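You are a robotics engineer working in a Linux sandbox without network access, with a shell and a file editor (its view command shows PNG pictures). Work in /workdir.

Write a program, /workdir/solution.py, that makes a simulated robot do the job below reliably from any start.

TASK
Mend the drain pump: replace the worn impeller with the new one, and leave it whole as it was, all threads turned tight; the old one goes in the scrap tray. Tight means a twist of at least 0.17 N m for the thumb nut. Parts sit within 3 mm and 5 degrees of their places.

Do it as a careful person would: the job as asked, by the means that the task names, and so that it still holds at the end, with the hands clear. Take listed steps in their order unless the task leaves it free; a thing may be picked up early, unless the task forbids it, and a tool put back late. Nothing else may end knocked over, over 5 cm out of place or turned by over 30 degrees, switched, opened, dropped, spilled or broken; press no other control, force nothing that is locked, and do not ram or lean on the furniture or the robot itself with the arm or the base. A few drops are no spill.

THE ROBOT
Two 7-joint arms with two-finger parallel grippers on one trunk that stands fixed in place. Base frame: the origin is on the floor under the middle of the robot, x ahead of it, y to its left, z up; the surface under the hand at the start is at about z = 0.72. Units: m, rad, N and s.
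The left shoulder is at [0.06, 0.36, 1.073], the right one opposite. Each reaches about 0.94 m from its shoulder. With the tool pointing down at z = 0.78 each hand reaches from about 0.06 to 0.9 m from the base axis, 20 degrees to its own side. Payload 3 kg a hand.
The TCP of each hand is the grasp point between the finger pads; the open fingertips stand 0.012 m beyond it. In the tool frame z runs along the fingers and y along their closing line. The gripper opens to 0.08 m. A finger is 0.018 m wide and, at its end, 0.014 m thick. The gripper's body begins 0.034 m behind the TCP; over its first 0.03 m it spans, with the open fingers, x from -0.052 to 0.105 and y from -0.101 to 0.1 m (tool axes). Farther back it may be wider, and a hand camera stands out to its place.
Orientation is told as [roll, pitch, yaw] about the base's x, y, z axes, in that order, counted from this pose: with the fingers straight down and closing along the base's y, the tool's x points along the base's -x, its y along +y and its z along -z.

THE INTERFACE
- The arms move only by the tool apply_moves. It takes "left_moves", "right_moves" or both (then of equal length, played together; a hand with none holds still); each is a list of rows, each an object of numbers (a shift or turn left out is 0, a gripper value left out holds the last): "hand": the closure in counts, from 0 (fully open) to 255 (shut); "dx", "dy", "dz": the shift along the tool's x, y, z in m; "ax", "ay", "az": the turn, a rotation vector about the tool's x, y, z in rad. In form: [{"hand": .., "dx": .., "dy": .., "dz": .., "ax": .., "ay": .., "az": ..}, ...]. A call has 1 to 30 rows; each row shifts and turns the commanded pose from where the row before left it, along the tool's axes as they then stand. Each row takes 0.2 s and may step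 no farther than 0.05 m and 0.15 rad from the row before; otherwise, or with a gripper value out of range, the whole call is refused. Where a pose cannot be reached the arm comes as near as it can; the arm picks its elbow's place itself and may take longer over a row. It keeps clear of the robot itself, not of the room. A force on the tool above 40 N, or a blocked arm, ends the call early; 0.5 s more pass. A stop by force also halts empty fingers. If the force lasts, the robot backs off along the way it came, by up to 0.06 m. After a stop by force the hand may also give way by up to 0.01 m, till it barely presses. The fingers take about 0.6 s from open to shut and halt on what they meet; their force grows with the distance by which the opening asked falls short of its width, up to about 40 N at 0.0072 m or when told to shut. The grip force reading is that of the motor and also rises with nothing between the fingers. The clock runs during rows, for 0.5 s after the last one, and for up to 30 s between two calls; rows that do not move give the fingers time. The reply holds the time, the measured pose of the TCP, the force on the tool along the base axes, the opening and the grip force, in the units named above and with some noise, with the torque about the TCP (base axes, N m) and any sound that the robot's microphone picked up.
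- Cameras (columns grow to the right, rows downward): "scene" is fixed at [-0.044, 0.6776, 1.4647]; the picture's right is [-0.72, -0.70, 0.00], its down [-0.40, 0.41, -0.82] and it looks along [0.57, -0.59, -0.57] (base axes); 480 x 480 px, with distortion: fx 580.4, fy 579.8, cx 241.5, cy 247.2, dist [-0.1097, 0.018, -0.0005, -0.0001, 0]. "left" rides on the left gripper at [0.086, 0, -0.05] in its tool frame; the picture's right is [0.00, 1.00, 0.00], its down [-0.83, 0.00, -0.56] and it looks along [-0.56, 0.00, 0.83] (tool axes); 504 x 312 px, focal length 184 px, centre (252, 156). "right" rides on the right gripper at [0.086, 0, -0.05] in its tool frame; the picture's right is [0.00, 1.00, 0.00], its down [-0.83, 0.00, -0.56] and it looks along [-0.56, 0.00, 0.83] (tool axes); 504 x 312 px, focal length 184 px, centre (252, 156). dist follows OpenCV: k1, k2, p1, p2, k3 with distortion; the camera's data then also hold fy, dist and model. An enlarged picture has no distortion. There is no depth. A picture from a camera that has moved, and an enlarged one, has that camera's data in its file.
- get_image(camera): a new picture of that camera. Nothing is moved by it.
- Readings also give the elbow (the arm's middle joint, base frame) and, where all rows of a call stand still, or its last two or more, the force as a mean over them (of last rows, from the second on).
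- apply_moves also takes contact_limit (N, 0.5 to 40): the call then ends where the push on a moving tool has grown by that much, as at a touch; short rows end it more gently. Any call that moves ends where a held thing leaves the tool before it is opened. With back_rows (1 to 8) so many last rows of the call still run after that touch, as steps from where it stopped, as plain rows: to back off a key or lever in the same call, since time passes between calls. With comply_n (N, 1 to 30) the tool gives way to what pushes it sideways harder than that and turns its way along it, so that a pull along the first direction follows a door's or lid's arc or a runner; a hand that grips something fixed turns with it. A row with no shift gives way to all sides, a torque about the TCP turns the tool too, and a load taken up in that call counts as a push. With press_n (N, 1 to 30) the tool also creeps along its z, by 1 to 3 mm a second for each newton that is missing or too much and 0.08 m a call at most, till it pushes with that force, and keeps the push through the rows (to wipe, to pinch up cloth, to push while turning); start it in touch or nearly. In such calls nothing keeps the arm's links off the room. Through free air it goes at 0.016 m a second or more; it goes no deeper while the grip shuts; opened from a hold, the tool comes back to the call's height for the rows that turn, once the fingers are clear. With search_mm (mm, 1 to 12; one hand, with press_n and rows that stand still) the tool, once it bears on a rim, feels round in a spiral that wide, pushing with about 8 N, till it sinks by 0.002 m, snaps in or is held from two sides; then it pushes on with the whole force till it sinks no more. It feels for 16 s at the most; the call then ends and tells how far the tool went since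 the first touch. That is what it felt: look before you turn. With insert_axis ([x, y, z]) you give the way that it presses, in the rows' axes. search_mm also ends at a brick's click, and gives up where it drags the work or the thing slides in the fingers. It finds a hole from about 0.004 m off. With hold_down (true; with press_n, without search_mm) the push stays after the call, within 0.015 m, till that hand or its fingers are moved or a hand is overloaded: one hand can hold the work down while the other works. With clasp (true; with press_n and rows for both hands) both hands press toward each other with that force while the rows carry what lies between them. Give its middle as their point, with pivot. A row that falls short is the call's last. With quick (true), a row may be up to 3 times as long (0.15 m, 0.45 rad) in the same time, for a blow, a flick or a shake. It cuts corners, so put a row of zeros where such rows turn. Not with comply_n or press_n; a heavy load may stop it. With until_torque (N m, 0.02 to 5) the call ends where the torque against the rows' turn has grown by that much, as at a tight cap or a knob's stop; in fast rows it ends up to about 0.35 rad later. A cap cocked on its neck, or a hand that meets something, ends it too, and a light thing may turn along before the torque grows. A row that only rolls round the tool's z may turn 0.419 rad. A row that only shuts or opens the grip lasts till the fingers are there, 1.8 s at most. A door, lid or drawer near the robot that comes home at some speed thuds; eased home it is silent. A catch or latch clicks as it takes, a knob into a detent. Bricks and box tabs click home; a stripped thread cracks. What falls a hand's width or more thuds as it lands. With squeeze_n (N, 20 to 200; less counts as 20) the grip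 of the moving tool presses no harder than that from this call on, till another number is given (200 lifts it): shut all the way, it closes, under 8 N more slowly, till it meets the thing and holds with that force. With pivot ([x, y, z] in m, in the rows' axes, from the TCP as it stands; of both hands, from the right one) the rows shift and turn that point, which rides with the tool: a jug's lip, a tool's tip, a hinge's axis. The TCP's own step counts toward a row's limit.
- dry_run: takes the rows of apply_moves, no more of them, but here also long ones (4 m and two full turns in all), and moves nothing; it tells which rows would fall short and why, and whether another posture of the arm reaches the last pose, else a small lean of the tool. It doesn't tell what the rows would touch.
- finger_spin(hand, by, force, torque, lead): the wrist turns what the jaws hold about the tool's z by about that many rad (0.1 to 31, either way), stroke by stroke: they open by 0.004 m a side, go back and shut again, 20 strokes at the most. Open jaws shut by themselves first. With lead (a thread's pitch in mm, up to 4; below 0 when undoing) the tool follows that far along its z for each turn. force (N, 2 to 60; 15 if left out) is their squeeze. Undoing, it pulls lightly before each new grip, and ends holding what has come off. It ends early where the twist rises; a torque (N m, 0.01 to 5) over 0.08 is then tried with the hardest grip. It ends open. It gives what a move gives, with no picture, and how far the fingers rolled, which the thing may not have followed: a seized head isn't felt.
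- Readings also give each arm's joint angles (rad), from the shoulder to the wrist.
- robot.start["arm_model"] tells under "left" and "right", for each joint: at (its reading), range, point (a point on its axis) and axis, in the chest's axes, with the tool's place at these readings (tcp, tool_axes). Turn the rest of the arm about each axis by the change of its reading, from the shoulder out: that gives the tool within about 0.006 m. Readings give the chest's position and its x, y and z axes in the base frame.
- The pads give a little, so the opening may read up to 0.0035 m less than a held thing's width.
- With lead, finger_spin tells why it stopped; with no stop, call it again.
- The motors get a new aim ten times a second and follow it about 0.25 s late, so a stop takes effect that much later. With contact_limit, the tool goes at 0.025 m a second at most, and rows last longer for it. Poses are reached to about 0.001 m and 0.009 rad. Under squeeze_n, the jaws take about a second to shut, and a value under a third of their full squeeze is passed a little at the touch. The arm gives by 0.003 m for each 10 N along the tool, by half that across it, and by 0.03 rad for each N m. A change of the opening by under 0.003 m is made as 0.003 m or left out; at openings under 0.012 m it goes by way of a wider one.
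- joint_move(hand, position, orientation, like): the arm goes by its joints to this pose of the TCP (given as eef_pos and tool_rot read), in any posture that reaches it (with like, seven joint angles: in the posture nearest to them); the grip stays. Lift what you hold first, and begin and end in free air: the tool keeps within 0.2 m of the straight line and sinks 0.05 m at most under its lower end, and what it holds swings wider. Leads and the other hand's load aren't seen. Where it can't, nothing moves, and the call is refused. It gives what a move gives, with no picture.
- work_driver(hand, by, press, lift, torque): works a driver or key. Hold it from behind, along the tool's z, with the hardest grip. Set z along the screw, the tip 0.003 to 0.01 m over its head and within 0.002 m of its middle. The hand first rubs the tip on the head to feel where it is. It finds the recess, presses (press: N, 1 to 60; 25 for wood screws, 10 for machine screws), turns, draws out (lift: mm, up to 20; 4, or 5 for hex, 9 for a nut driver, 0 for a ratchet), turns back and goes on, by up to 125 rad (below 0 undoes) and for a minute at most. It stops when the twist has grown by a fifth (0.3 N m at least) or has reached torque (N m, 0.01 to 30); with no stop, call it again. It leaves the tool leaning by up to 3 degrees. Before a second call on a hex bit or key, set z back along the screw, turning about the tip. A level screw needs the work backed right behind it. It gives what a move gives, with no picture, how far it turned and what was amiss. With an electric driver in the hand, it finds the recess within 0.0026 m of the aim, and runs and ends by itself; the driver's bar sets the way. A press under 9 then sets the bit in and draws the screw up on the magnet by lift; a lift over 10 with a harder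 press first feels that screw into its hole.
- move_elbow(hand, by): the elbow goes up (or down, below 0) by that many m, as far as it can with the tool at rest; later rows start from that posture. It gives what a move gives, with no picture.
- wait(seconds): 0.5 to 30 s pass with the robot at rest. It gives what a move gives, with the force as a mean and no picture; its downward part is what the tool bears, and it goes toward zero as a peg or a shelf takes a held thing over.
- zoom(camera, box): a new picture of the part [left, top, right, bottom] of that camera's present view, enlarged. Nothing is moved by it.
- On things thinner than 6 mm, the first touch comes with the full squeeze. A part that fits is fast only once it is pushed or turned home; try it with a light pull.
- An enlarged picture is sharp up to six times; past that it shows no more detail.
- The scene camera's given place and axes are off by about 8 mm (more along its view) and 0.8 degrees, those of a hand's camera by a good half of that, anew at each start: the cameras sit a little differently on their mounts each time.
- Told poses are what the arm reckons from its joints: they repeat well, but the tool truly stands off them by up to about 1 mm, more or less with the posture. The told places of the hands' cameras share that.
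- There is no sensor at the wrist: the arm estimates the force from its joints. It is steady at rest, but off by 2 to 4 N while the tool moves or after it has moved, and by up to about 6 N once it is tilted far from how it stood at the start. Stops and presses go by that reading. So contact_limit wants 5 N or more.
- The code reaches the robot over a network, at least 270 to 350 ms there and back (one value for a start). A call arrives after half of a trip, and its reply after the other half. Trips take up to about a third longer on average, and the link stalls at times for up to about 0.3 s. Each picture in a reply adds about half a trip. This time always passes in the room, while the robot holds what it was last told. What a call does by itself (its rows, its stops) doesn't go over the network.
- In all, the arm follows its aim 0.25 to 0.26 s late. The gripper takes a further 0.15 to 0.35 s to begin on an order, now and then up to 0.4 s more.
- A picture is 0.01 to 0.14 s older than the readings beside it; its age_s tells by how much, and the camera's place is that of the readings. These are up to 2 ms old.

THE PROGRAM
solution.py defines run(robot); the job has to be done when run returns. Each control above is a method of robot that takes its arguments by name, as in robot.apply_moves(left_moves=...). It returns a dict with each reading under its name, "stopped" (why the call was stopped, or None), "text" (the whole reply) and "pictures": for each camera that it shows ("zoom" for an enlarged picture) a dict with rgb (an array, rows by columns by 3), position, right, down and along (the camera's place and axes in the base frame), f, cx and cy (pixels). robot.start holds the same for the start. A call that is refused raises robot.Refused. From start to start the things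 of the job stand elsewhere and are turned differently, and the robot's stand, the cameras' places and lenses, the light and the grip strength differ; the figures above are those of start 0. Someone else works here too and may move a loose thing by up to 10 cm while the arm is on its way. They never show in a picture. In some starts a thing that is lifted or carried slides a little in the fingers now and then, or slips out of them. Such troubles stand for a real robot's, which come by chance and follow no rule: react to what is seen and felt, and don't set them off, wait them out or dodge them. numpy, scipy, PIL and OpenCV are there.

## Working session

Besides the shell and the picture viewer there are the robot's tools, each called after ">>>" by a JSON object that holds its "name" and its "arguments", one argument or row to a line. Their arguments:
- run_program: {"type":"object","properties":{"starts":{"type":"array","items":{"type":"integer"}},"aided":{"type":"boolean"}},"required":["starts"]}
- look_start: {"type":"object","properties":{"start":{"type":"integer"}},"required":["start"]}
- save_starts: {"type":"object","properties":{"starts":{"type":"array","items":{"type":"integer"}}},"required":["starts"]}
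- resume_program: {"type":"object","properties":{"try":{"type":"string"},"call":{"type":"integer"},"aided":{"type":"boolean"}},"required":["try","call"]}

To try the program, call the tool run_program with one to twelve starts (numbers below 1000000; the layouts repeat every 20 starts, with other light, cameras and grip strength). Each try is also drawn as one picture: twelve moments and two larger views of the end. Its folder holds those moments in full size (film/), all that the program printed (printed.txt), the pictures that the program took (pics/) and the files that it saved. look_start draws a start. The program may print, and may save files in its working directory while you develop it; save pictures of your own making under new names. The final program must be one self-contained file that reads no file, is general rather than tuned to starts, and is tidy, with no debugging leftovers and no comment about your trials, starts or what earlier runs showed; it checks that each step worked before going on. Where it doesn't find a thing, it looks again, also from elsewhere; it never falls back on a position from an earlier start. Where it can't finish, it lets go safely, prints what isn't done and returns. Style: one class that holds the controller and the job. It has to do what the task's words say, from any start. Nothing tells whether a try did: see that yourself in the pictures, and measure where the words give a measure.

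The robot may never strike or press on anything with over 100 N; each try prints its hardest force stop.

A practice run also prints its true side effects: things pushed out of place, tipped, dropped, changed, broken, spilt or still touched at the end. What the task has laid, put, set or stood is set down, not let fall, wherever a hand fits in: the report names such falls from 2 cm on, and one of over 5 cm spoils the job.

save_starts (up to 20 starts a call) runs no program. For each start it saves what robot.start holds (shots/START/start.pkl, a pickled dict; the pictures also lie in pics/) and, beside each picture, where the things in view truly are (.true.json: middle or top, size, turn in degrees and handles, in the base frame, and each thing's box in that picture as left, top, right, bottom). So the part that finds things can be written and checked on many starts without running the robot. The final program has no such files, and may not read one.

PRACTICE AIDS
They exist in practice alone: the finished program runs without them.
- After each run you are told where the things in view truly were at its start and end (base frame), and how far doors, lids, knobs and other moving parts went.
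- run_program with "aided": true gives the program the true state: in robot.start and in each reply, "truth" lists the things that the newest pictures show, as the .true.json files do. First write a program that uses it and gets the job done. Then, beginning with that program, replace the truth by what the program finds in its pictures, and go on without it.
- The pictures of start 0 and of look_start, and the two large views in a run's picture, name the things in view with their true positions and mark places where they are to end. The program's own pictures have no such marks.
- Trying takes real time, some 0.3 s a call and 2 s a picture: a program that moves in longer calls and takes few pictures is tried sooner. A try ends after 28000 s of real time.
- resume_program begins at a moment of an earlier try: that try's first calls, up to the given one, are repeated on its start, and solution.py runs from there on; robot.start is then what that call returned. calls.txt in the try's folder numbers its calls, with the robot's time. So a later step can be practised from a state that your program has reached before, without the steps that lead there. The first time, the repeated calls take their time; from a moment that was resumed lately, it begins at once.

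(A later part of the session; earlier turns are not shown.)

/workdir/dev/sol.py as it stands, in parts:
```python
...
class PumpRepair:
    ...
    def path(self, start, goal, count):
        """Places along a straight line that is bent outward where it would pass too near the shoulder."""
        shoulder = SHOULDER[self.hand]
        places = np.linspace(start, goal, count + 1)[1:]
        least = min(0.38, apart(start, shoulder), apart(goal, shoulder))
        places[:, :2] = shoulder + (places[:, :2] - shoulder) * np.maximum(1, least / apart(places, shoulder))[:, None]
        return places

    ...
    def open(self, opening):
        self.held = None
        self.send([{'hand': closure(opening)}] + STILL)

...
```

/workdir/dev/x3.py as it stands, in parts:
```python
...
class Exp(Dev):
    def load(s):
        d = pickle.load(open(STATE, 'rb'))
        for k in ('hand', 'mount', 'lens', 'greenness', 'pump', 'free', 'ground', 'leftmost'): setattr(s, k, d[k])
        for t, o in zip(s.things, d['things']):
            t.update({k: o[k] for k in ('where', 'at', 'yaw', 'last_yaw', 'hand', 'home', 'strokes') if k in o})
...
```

View /workdir/view/ends057.png

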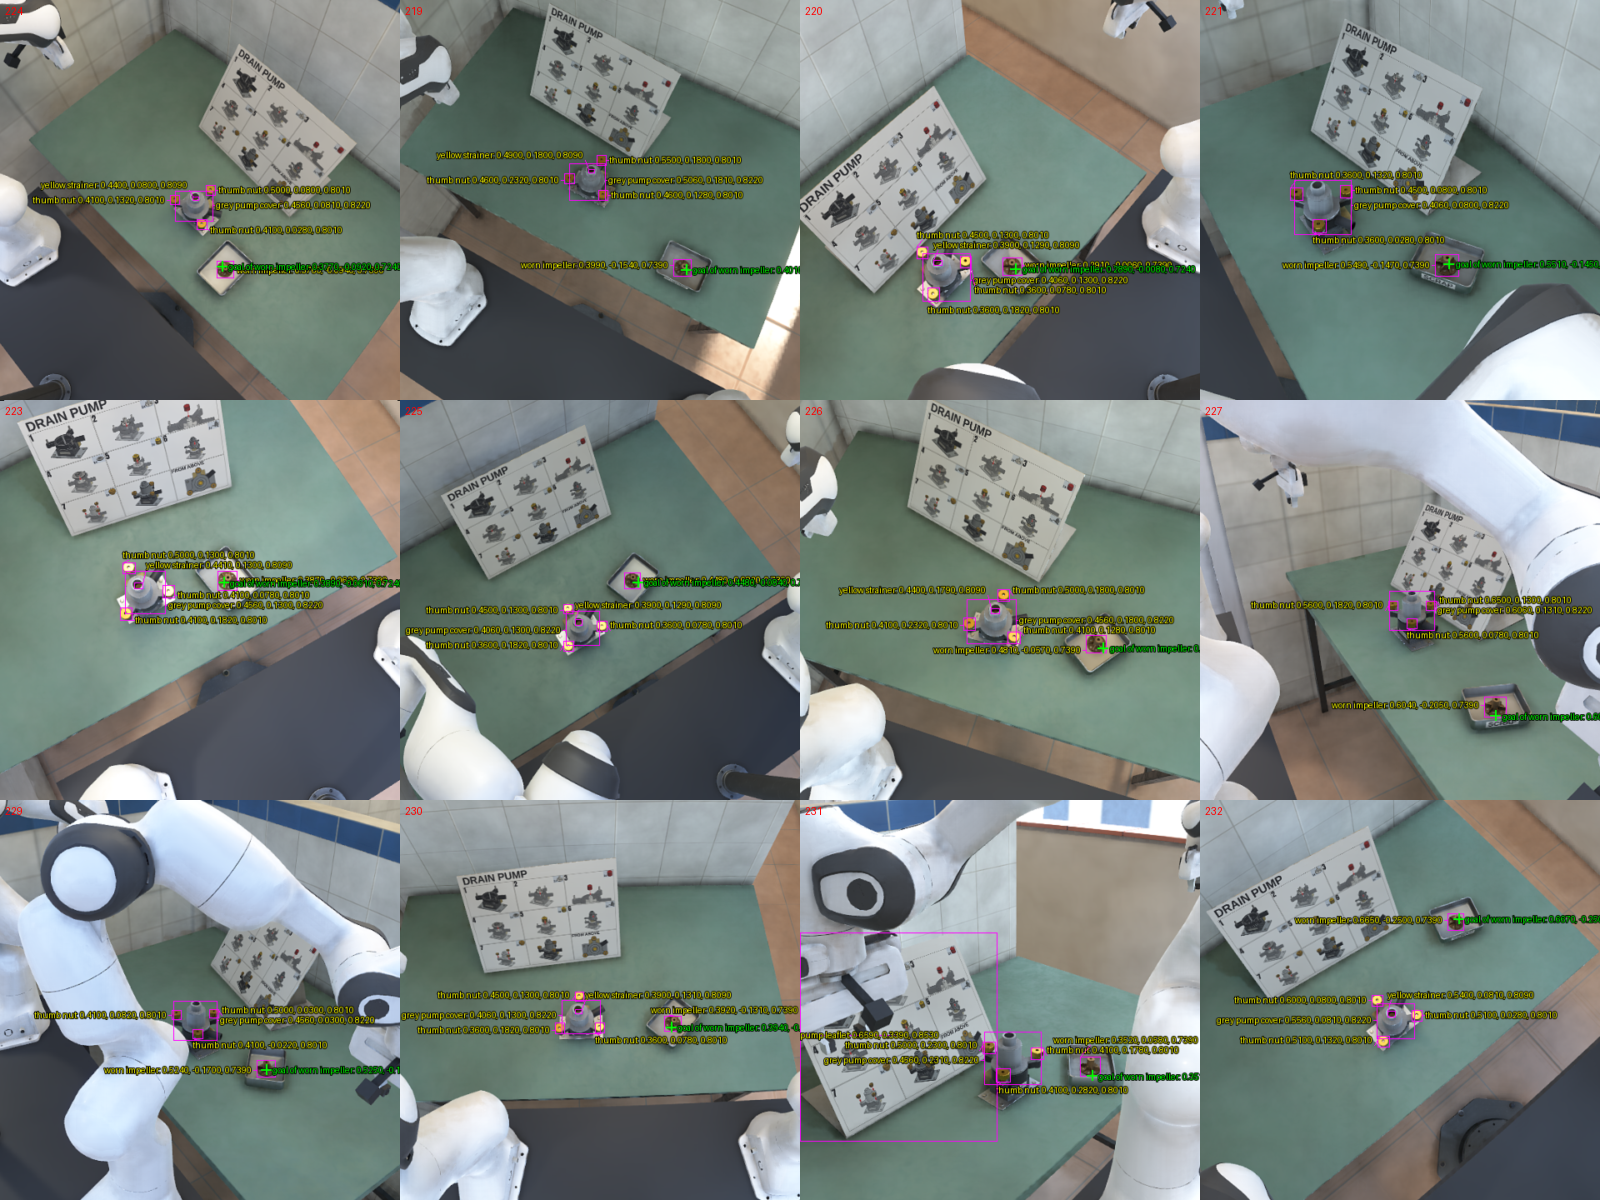

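```bash
cd /workdir; cat runs/057_start226/pics/004_left.json | head -c 600; echo; python3 - <<'E'
import json,glob,os,re
d='runs/057_start226'
t={int(l.split()[0]):(float(l.split()[1]),l.split()[3]) for l in open(d+'/calls.txt') if l[0].isdigit()}
out=[]
for f in sorted(glob.glob(d+'/pics/*.json')):
    j=json.load(open(f)); n=int(os.path.basename(f)[:3])
    p=j.get('position')
    out.append(f"{os.path.basename(f)[:-5]} t{t.get(n,(0,))[0]:.0f} {[round(x,2) for x in p] if p else ''}")
print(' | '.join(out))
print([(n,v) for n,v in t.items() if v[1] not in('apply_moves','zoom','get_image')])
E
```

```text
{"position": [0.4216, 0.2791, 1.1625], "right": [-0.0032, 1.0, 0.0007], "down": [0.9847, 0.003, 0.1744], "along": [0.1744, 0.0012, -0.9847], "f": 184.0, "cx": 252.0, "cy": 156.0, "age_s": 0.04}
000_left t0 [0.34, 0.37, 1.15] | 000_right t0 [0.4, -0.02, 1.15] | 000_scene t0 [0.06, 0.06, 1.76] | 003_right t4 [0.42, -0.2, 1.16] | 004_left t5 [0.42, 0.28, 1.16] | 010_zoom t20 [0.43, 0.29, 1.02] | 011_left t20 [0.43, 0.29, 1.02] | 014_zoom t26 [0.38, 0.11, 1.02] | 015_left t30 [0.38, 0.11, 1.02] | 018_zoom t34 [0.35, 0.19, 0.94] | 021_zoom t47 [0.49, 0.24, 0.94] | 023_zoom t50 [0.51, 0.13, 1.02] | 024_left t51 [0.51, 0.13, 1.02] | 031_zoom t66 [0.42, 0.12, 1.02] | 032_right t67 [0.42, 0.12, 1.02] | 035_zoom t71 [0.36, 0.21, 1.02] | 036_right t79 [0.36, 0.21, 1.02] | 039_zoom t104 [0.37, 0.12, 0.94] | 041_zoom t106 [0.52, 0.15, 0.94] | 044_zoom t111 [0.53, 0.22, 1.02] | 045_right t111 [0.53, 0.22, 1.02] | 050_zoom t119 [0.59, 0.18, 1.0] | 059_zoom t134 [0.59, 0.18, 0.89] | 070_zoom t177 [0.59, 0.18, 0.87] | 121_zoom t343 [0.57, 0.23, 0.87] | 133_zoom t396 [0.37, 0.3, 1.0] | 137_zoom t411 [0.37, 0.31, 0.89] | 146_zoom t452 [0.37, 0.31, 0.87] | 193_zoom t622 [0.33, 0.27, 0.87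] | 205_zoom t676 [0.37, 0.05, 1.0] | 212_zoom t713 [0.37, 0.05, 0.89] | 221_zoom t745 [0.37, 0.05, 0.87] | 260_zoom t837 [0.42, 0.04, 0.87] | 271_zoom t867 [0.35, 0.18, 1.02] | 278_zoom t878 [0.35, 0.18, 0.93] | 288_zoom t906 [0.35, 0.18, 0.88] | 300_zoom t939 [0.35, 0.18, 1.02] | 302_zoom t946 [0.35, 0.18, 0.91] | 305_zoom t952 [0.35, 0.18, 0.89] | 314_zoom t970 [0.35, 0.18, 0.99] | 322_zoom t992 [0.35, 0.18, 0.88] | 327_zoom t1009 [0.35, 0.18, 0.85] | 337_zoom t1032 [0.35, 0.18, 1.0] | 342_zoom t1040 [0.35, 0.18, 0.89] | 345_zoom t1044 [0.35, 0.18, 0.86] | 355_zoom t1080 [0.35, 0.18, 0.99] | 364_zoom t1105 [0.36, 0.2, 0.87] | 367_zoom t1109 [0.35, 0.2, 0.85] | 371_left t1118 [0.39, -0.06, 0.93] | 377_left t1130 [0.39, -0.06, 0.95] | 379_zoom t1133 [0.26, 0.13, 0.95] | 383_zoom t1144 [0.26, 0.13, 0.83] | 386_zoom t1148 [0.26, 0.13, 0.81] | 389_zoom t1154 [0.36, 0.16, 0.89] | 395_zoom t1170 [0.36, 0.16, 0.9] | 404_zoom t1186 [0.36, 0.16, 0.9] | 407_zoom t1192 [0.53, -0.02, 0.95] | 409_zoom t1199 [0.53, -0.02, 0.81] | 412_zoom t1203 [0.53, -0.02, 0.79] | 420_zoom t1219 [0.35, 0.18, 0.88] | 427_zoom t1234 [0.35, 0.18, 0.88] | 431_zoom t1244 [0.23, -0.05, 0.95] | 438_zoom t1254 [0.23, -0.05, 0.82] | 443_zoom t1264 [0.23, -0.05, 0.8] | 452_zoom t1287 [0.35, 0.18, 0.87] | 457_zoom t1298 [0.35, 0.18, 0.87] | 460_zoom t1302 [0.47, 0.29, 0.96] | 467_zoom t1335 [0.47, 0.28, 0.84] | 470_zoom t1340 [0.47, 0.28, 0.82] | 473_zoom t1355 [0.35, 0.18, 0.9] | 479_zoom t1362 [0.35, 0.18, 0.91] | 482_zoom t1378 [0.4, 0.47, 0.95] | 489_zoom t1416 [0.4, 0.46, 0.87] | 499_zoom t1506 [0.4, 0.46, 0.81] | 508_zoom t1541 [0.35, 0.18, 0.9] | 514_zoom t1548 [0.35, 0.18, 0.93] | 520_zoom t1564 [0.48, 0.04, 0.95] | 522_zoom t1567 [0.48, 0.04, 0.81] | 525_zoom t1572 [0.48, 0.04, 0.79] | 534_zoom t1605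 [0.57, 0.13, 0.88] | 560_zoom t1769 [0.42, 0.35, 0.95] | 567_zoom t1783 [0.42, 0.34, 0.81] | 576_zoom t1818 [0.42, 0.34, 0.79] | 585_zoom t1858 [0.42, 0.32, 0.88] | 616_zoom t2002 [0.27, 0.02, 0.95] | 623_zoom t2028 [0.27, 0.02, 0.81] | 626_zoom t2050 [0.27, 0.02, 0.79] | 629_zoom t2055 [0.33, 0.09, 0.88] | 682_zoom t2207 [0.37, 0.05, 0.88] | 717_zoom t0 [0.37, 0.31, 0.88] | 757_zoom t0 [0.59, 0.18, 0.88]
[(463, (1309.7, 'joint_move')), (501, (1517.7, 'joint_move')), (607, (1977.3, 'finger_spin')), (618, (2016.9, 'finger_spin')), (641, (2094.4, 'finger_spin')), (652, (2132.6, 'finger_spin')), (676, (2196.7, 'finger_spin')), (691, (2242.0, 'finger_spin'))]
```

```bash
cd /workdir; cat dev/sol_v13.py dev/tail.py > solution.py
```

```text
(no output)
```

>>> {"name": "resume_program", "arguments": {
  "try": "057_start226",
  "call": 1
}}

```text
start 226: the program ran to its end; ended at 2336 s after 759 calls; force stops 0; side effects: none; picture: runs/058_start226/film.png
truly, at the start (base frame, m): new impeller middle [0.346, 0.157, 0.735], turned 34.0 degrees; yellow strainer middle [0.44, 0.18, 0.809], turned -90.0 degrees; grey pump cover middle [0.455, 0.18, 0.822], turned -90.0 degrees; thumb nut middle [0.5, 0.18, 0.801], turned -90.0 degrees; thumb nut middle [0.41, 0.232, 0.801], turned -90.0 degrees; thumb nut middle [0.41, 0.128, 0.801], turned -90.0 degrees; scrap tray top [0.478, -0.057, 0.724], turned 142.0 degrees; scrap tray middle [0.478, -0.057, 0.735], turned 142.0 degrees; pump leaflet middle [0.736, 0.293, 0.853], turned -108.0 degrees
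truly, at the end (base frame, m): yellow strainer middle [0.44, 0.18, 0.809], turned -90.0 degrees; grey pump cover middle [0.456, 0.181, 0.822], turned -90.0 degrees; thumb nut middle [0.5, 0.18, 0.801], turned -109.0 degrees; thumb nut middle [0.41, 0.232, 0.801], turned -7.0 degrees; thumb nut middle [0.41, 0.128, 0.801], turned -167.0 degrees; worn impeller middle [0.481, -0.058, 0.739], turned -75.0 degrees; scrap tray top [0.478, -0.057, 0.724], turned 142.0 degrees
The left arm keeps its posture.
The pump is mended.
```

>>> {"name": "resume_program", "arguments": {
  "try": "057_start232",
  "call": 1
}}

```text
start 232: the program ran to its end; ended at 2472 s after 794 calls; force stops 0; side effects: none; picture: runs/059_start232/film.png
truly, at the start (base frame, m): new impeller middle [0.58, 0.208, 0.735], turned 166.0 degrees; yellow strainer middle [0.54, 0.08, 0.809], turned -90.0 degrees; grey pump cover middle [0.555, 0.08, 0.822], turned -90.0 degrees; thumb nut middle [0.6, 0.08, 0.801], turned -90.0 degrees; thumb nut middle [0.51, 0.132, 0.801], turned -90.0 degrees; thumb nut middle [0.51, 0.028, 0.801], turned -90.0 degrees; scrap tray top [0.667, -0.25, 0.724], turned -108.0 degrees; scrap tray middle [0.667, -0.25, 0.735], turned -108.0 degrees
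truly, at the end (base frame, m): yellow strainer middle [0.54, 0.08, 0.809], turned -90.0 degrees; grey pump cover middle [0.556, 0.08, 0.822], turned -90.0 degrees; thumb nut middle [0.6, 0.08, 0.801], turned -112.0 degrees; thumb nut middle [0.51, 0.132, 0.801], turned 137.0 degrees; thumb nut middle [0.51, 0.028, 0.801], turned -13.0 degrees; worn impeller middle [0.665, -0.25, 0.739], turned -107.0 degrees; scrap tray top [0.667, -0.25, 0.724], turned -108.0 degrees
Trying again: the thumb nut 2 slipped out of the fingers.
The pump is mended.
```

```bash
cd /workdir; cp dev/sol_v13.py solution.py; for d in runs/058* runs/059*; do echo "== $d"; grep -n -B3 -A2 "passed its limit\|raised" $d/log.txt | cut -c1-260; done
```

```text
== runs/058_start226
== runs/059_start232
291-      ! #525 apply_moves stopped in row 6 (left hand): the held thing left the tool; the commanded pose is now the measured one [0.4669, 0.2372, 0.7741] [0.5, 2.8, 1.2] 0.0
292-        truth []
293-        truth []
294:    travel raised LookupError('the thumb nut 2 slipped out of the fingers') #528
295:    screw_on raised LookupError('the thumb nut 2 slipped out of the fingers') #528
296-== refit thumb nut 2 t 1574.2 #530
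297-    travel left [[0.4669, 0.2372, 0.72], -2.0785, 0.88, 0.08] -> None tcp [466.3, 236.6, 879.7] yaw -119.1 F [2.6, 1.8, 2.6] w 0.08 g 0.0 q [-0.36, 0.01, 0.65, 2.65, -0.01, 0.48, -1.77] 
```

```bash
cd /workdir; cmp solution.py dev/sol_v13.py && cmp solution.py runs/057_start232/solution.py && echo "same as the tested file"; python3 -c "import ast;ast.parse(open('solution.py').read())"; grep -n "truth\|open(\|pickle" solution.py | grep -v "self.open\|def open"; grep -c "^class " solution.py; grep -h "finger_spin" runs/058_start226/log.txt runs/059_start232/log.txt | cut -c1-200 | head -14; grep -l "could not be felt" runs/057_*/printed.txt
```

```text
same as the tested file
1
      ! #660 finger_spin fingers rolled: 0.017 | stopped: the twist at the wrist rose to the torque asked for [0.4105, 0.128, 0.8156] [0.5, 1.9, -0.7] 0.0376
      ! #667 finger_spin fingers rolled: 0.017 | stopped: the twist at the wrist rose to the torque asked for [0.4102, 0.1281, 0.8163] [-0.2, 0.8, -1.0] 0.0374
      ! #696 finger_spin fingers rolled: 0.017 | stopped: the twist at the wrist rose to the torque asked for [0.4097, 0.232, 0.8159] [-0.2, -0.3, 0.4] 0.0363
      ! #708 finger_spin fingers rolled: 0.0 | stopped: the twist at the wrist rose to the torque asked for [0.4099, 0.2319, 0.815] [0.0, 0.8, -0.6] 0.0376
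      ! #736 finger_spin fingers rolled: 0.017 | stopped: the twist at the wrist rose to the torque asked for [0.5011, 0.1802, 0.8158] [0.7, 0.2, -0.4] 0.0374
      ! #753 finger_spin fingers rolled: 0.017 | stopped: the twist at the wrist rose to the torque asked for [0.5002, 0.1799, 0.8159] [0.8, -0.4, -1.4] 0.0374
      ! #699 finger_spin fingers rolled: 0.035 | stopped: the twist at the wrist rose to the torque asked for [0.5097, 0.0279, 0.8162] [0.6, 0.3, -0.1] 0.0372
      ! #711 finger_spin fingers rolled: 0.035 | stopped: the twist at the wrist rose to the torque asked for [0.5097, 0.0276, 0.816] [0.2, -0.4, -0.4] 0.0372
      ! #735 finger_spin fingers rolled: 0.017 | stopped: the twist at the wrist rose to the torque asked for [0.5105, 0.1321, 0.8164] [1.8, 1.2, 1.3] 0.0372
      ! #746 finger_spin fingers rolled: 0.017 | stopped: the twist at the wrist rose to the torque asked for [0.5091, 0.1325, 0.8156] [4.3, 1.2, 2.3] 0.0372
      ! #772 finger_spin fingers rolled: 0.017 | stopped: the twist at the wrist rose to the torque asked for [0.5995, 0.0804, 0.8161] [3.6, 1.4, 2.1] 0.0372
      ! #789 finger_spin fingers rolled: 0.035 | stopped: the twist at the wrist rose to the torque asked for [0.5987, 0.08, 0.8155] [3.4, 1.7, 2.6] 0.0372
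```

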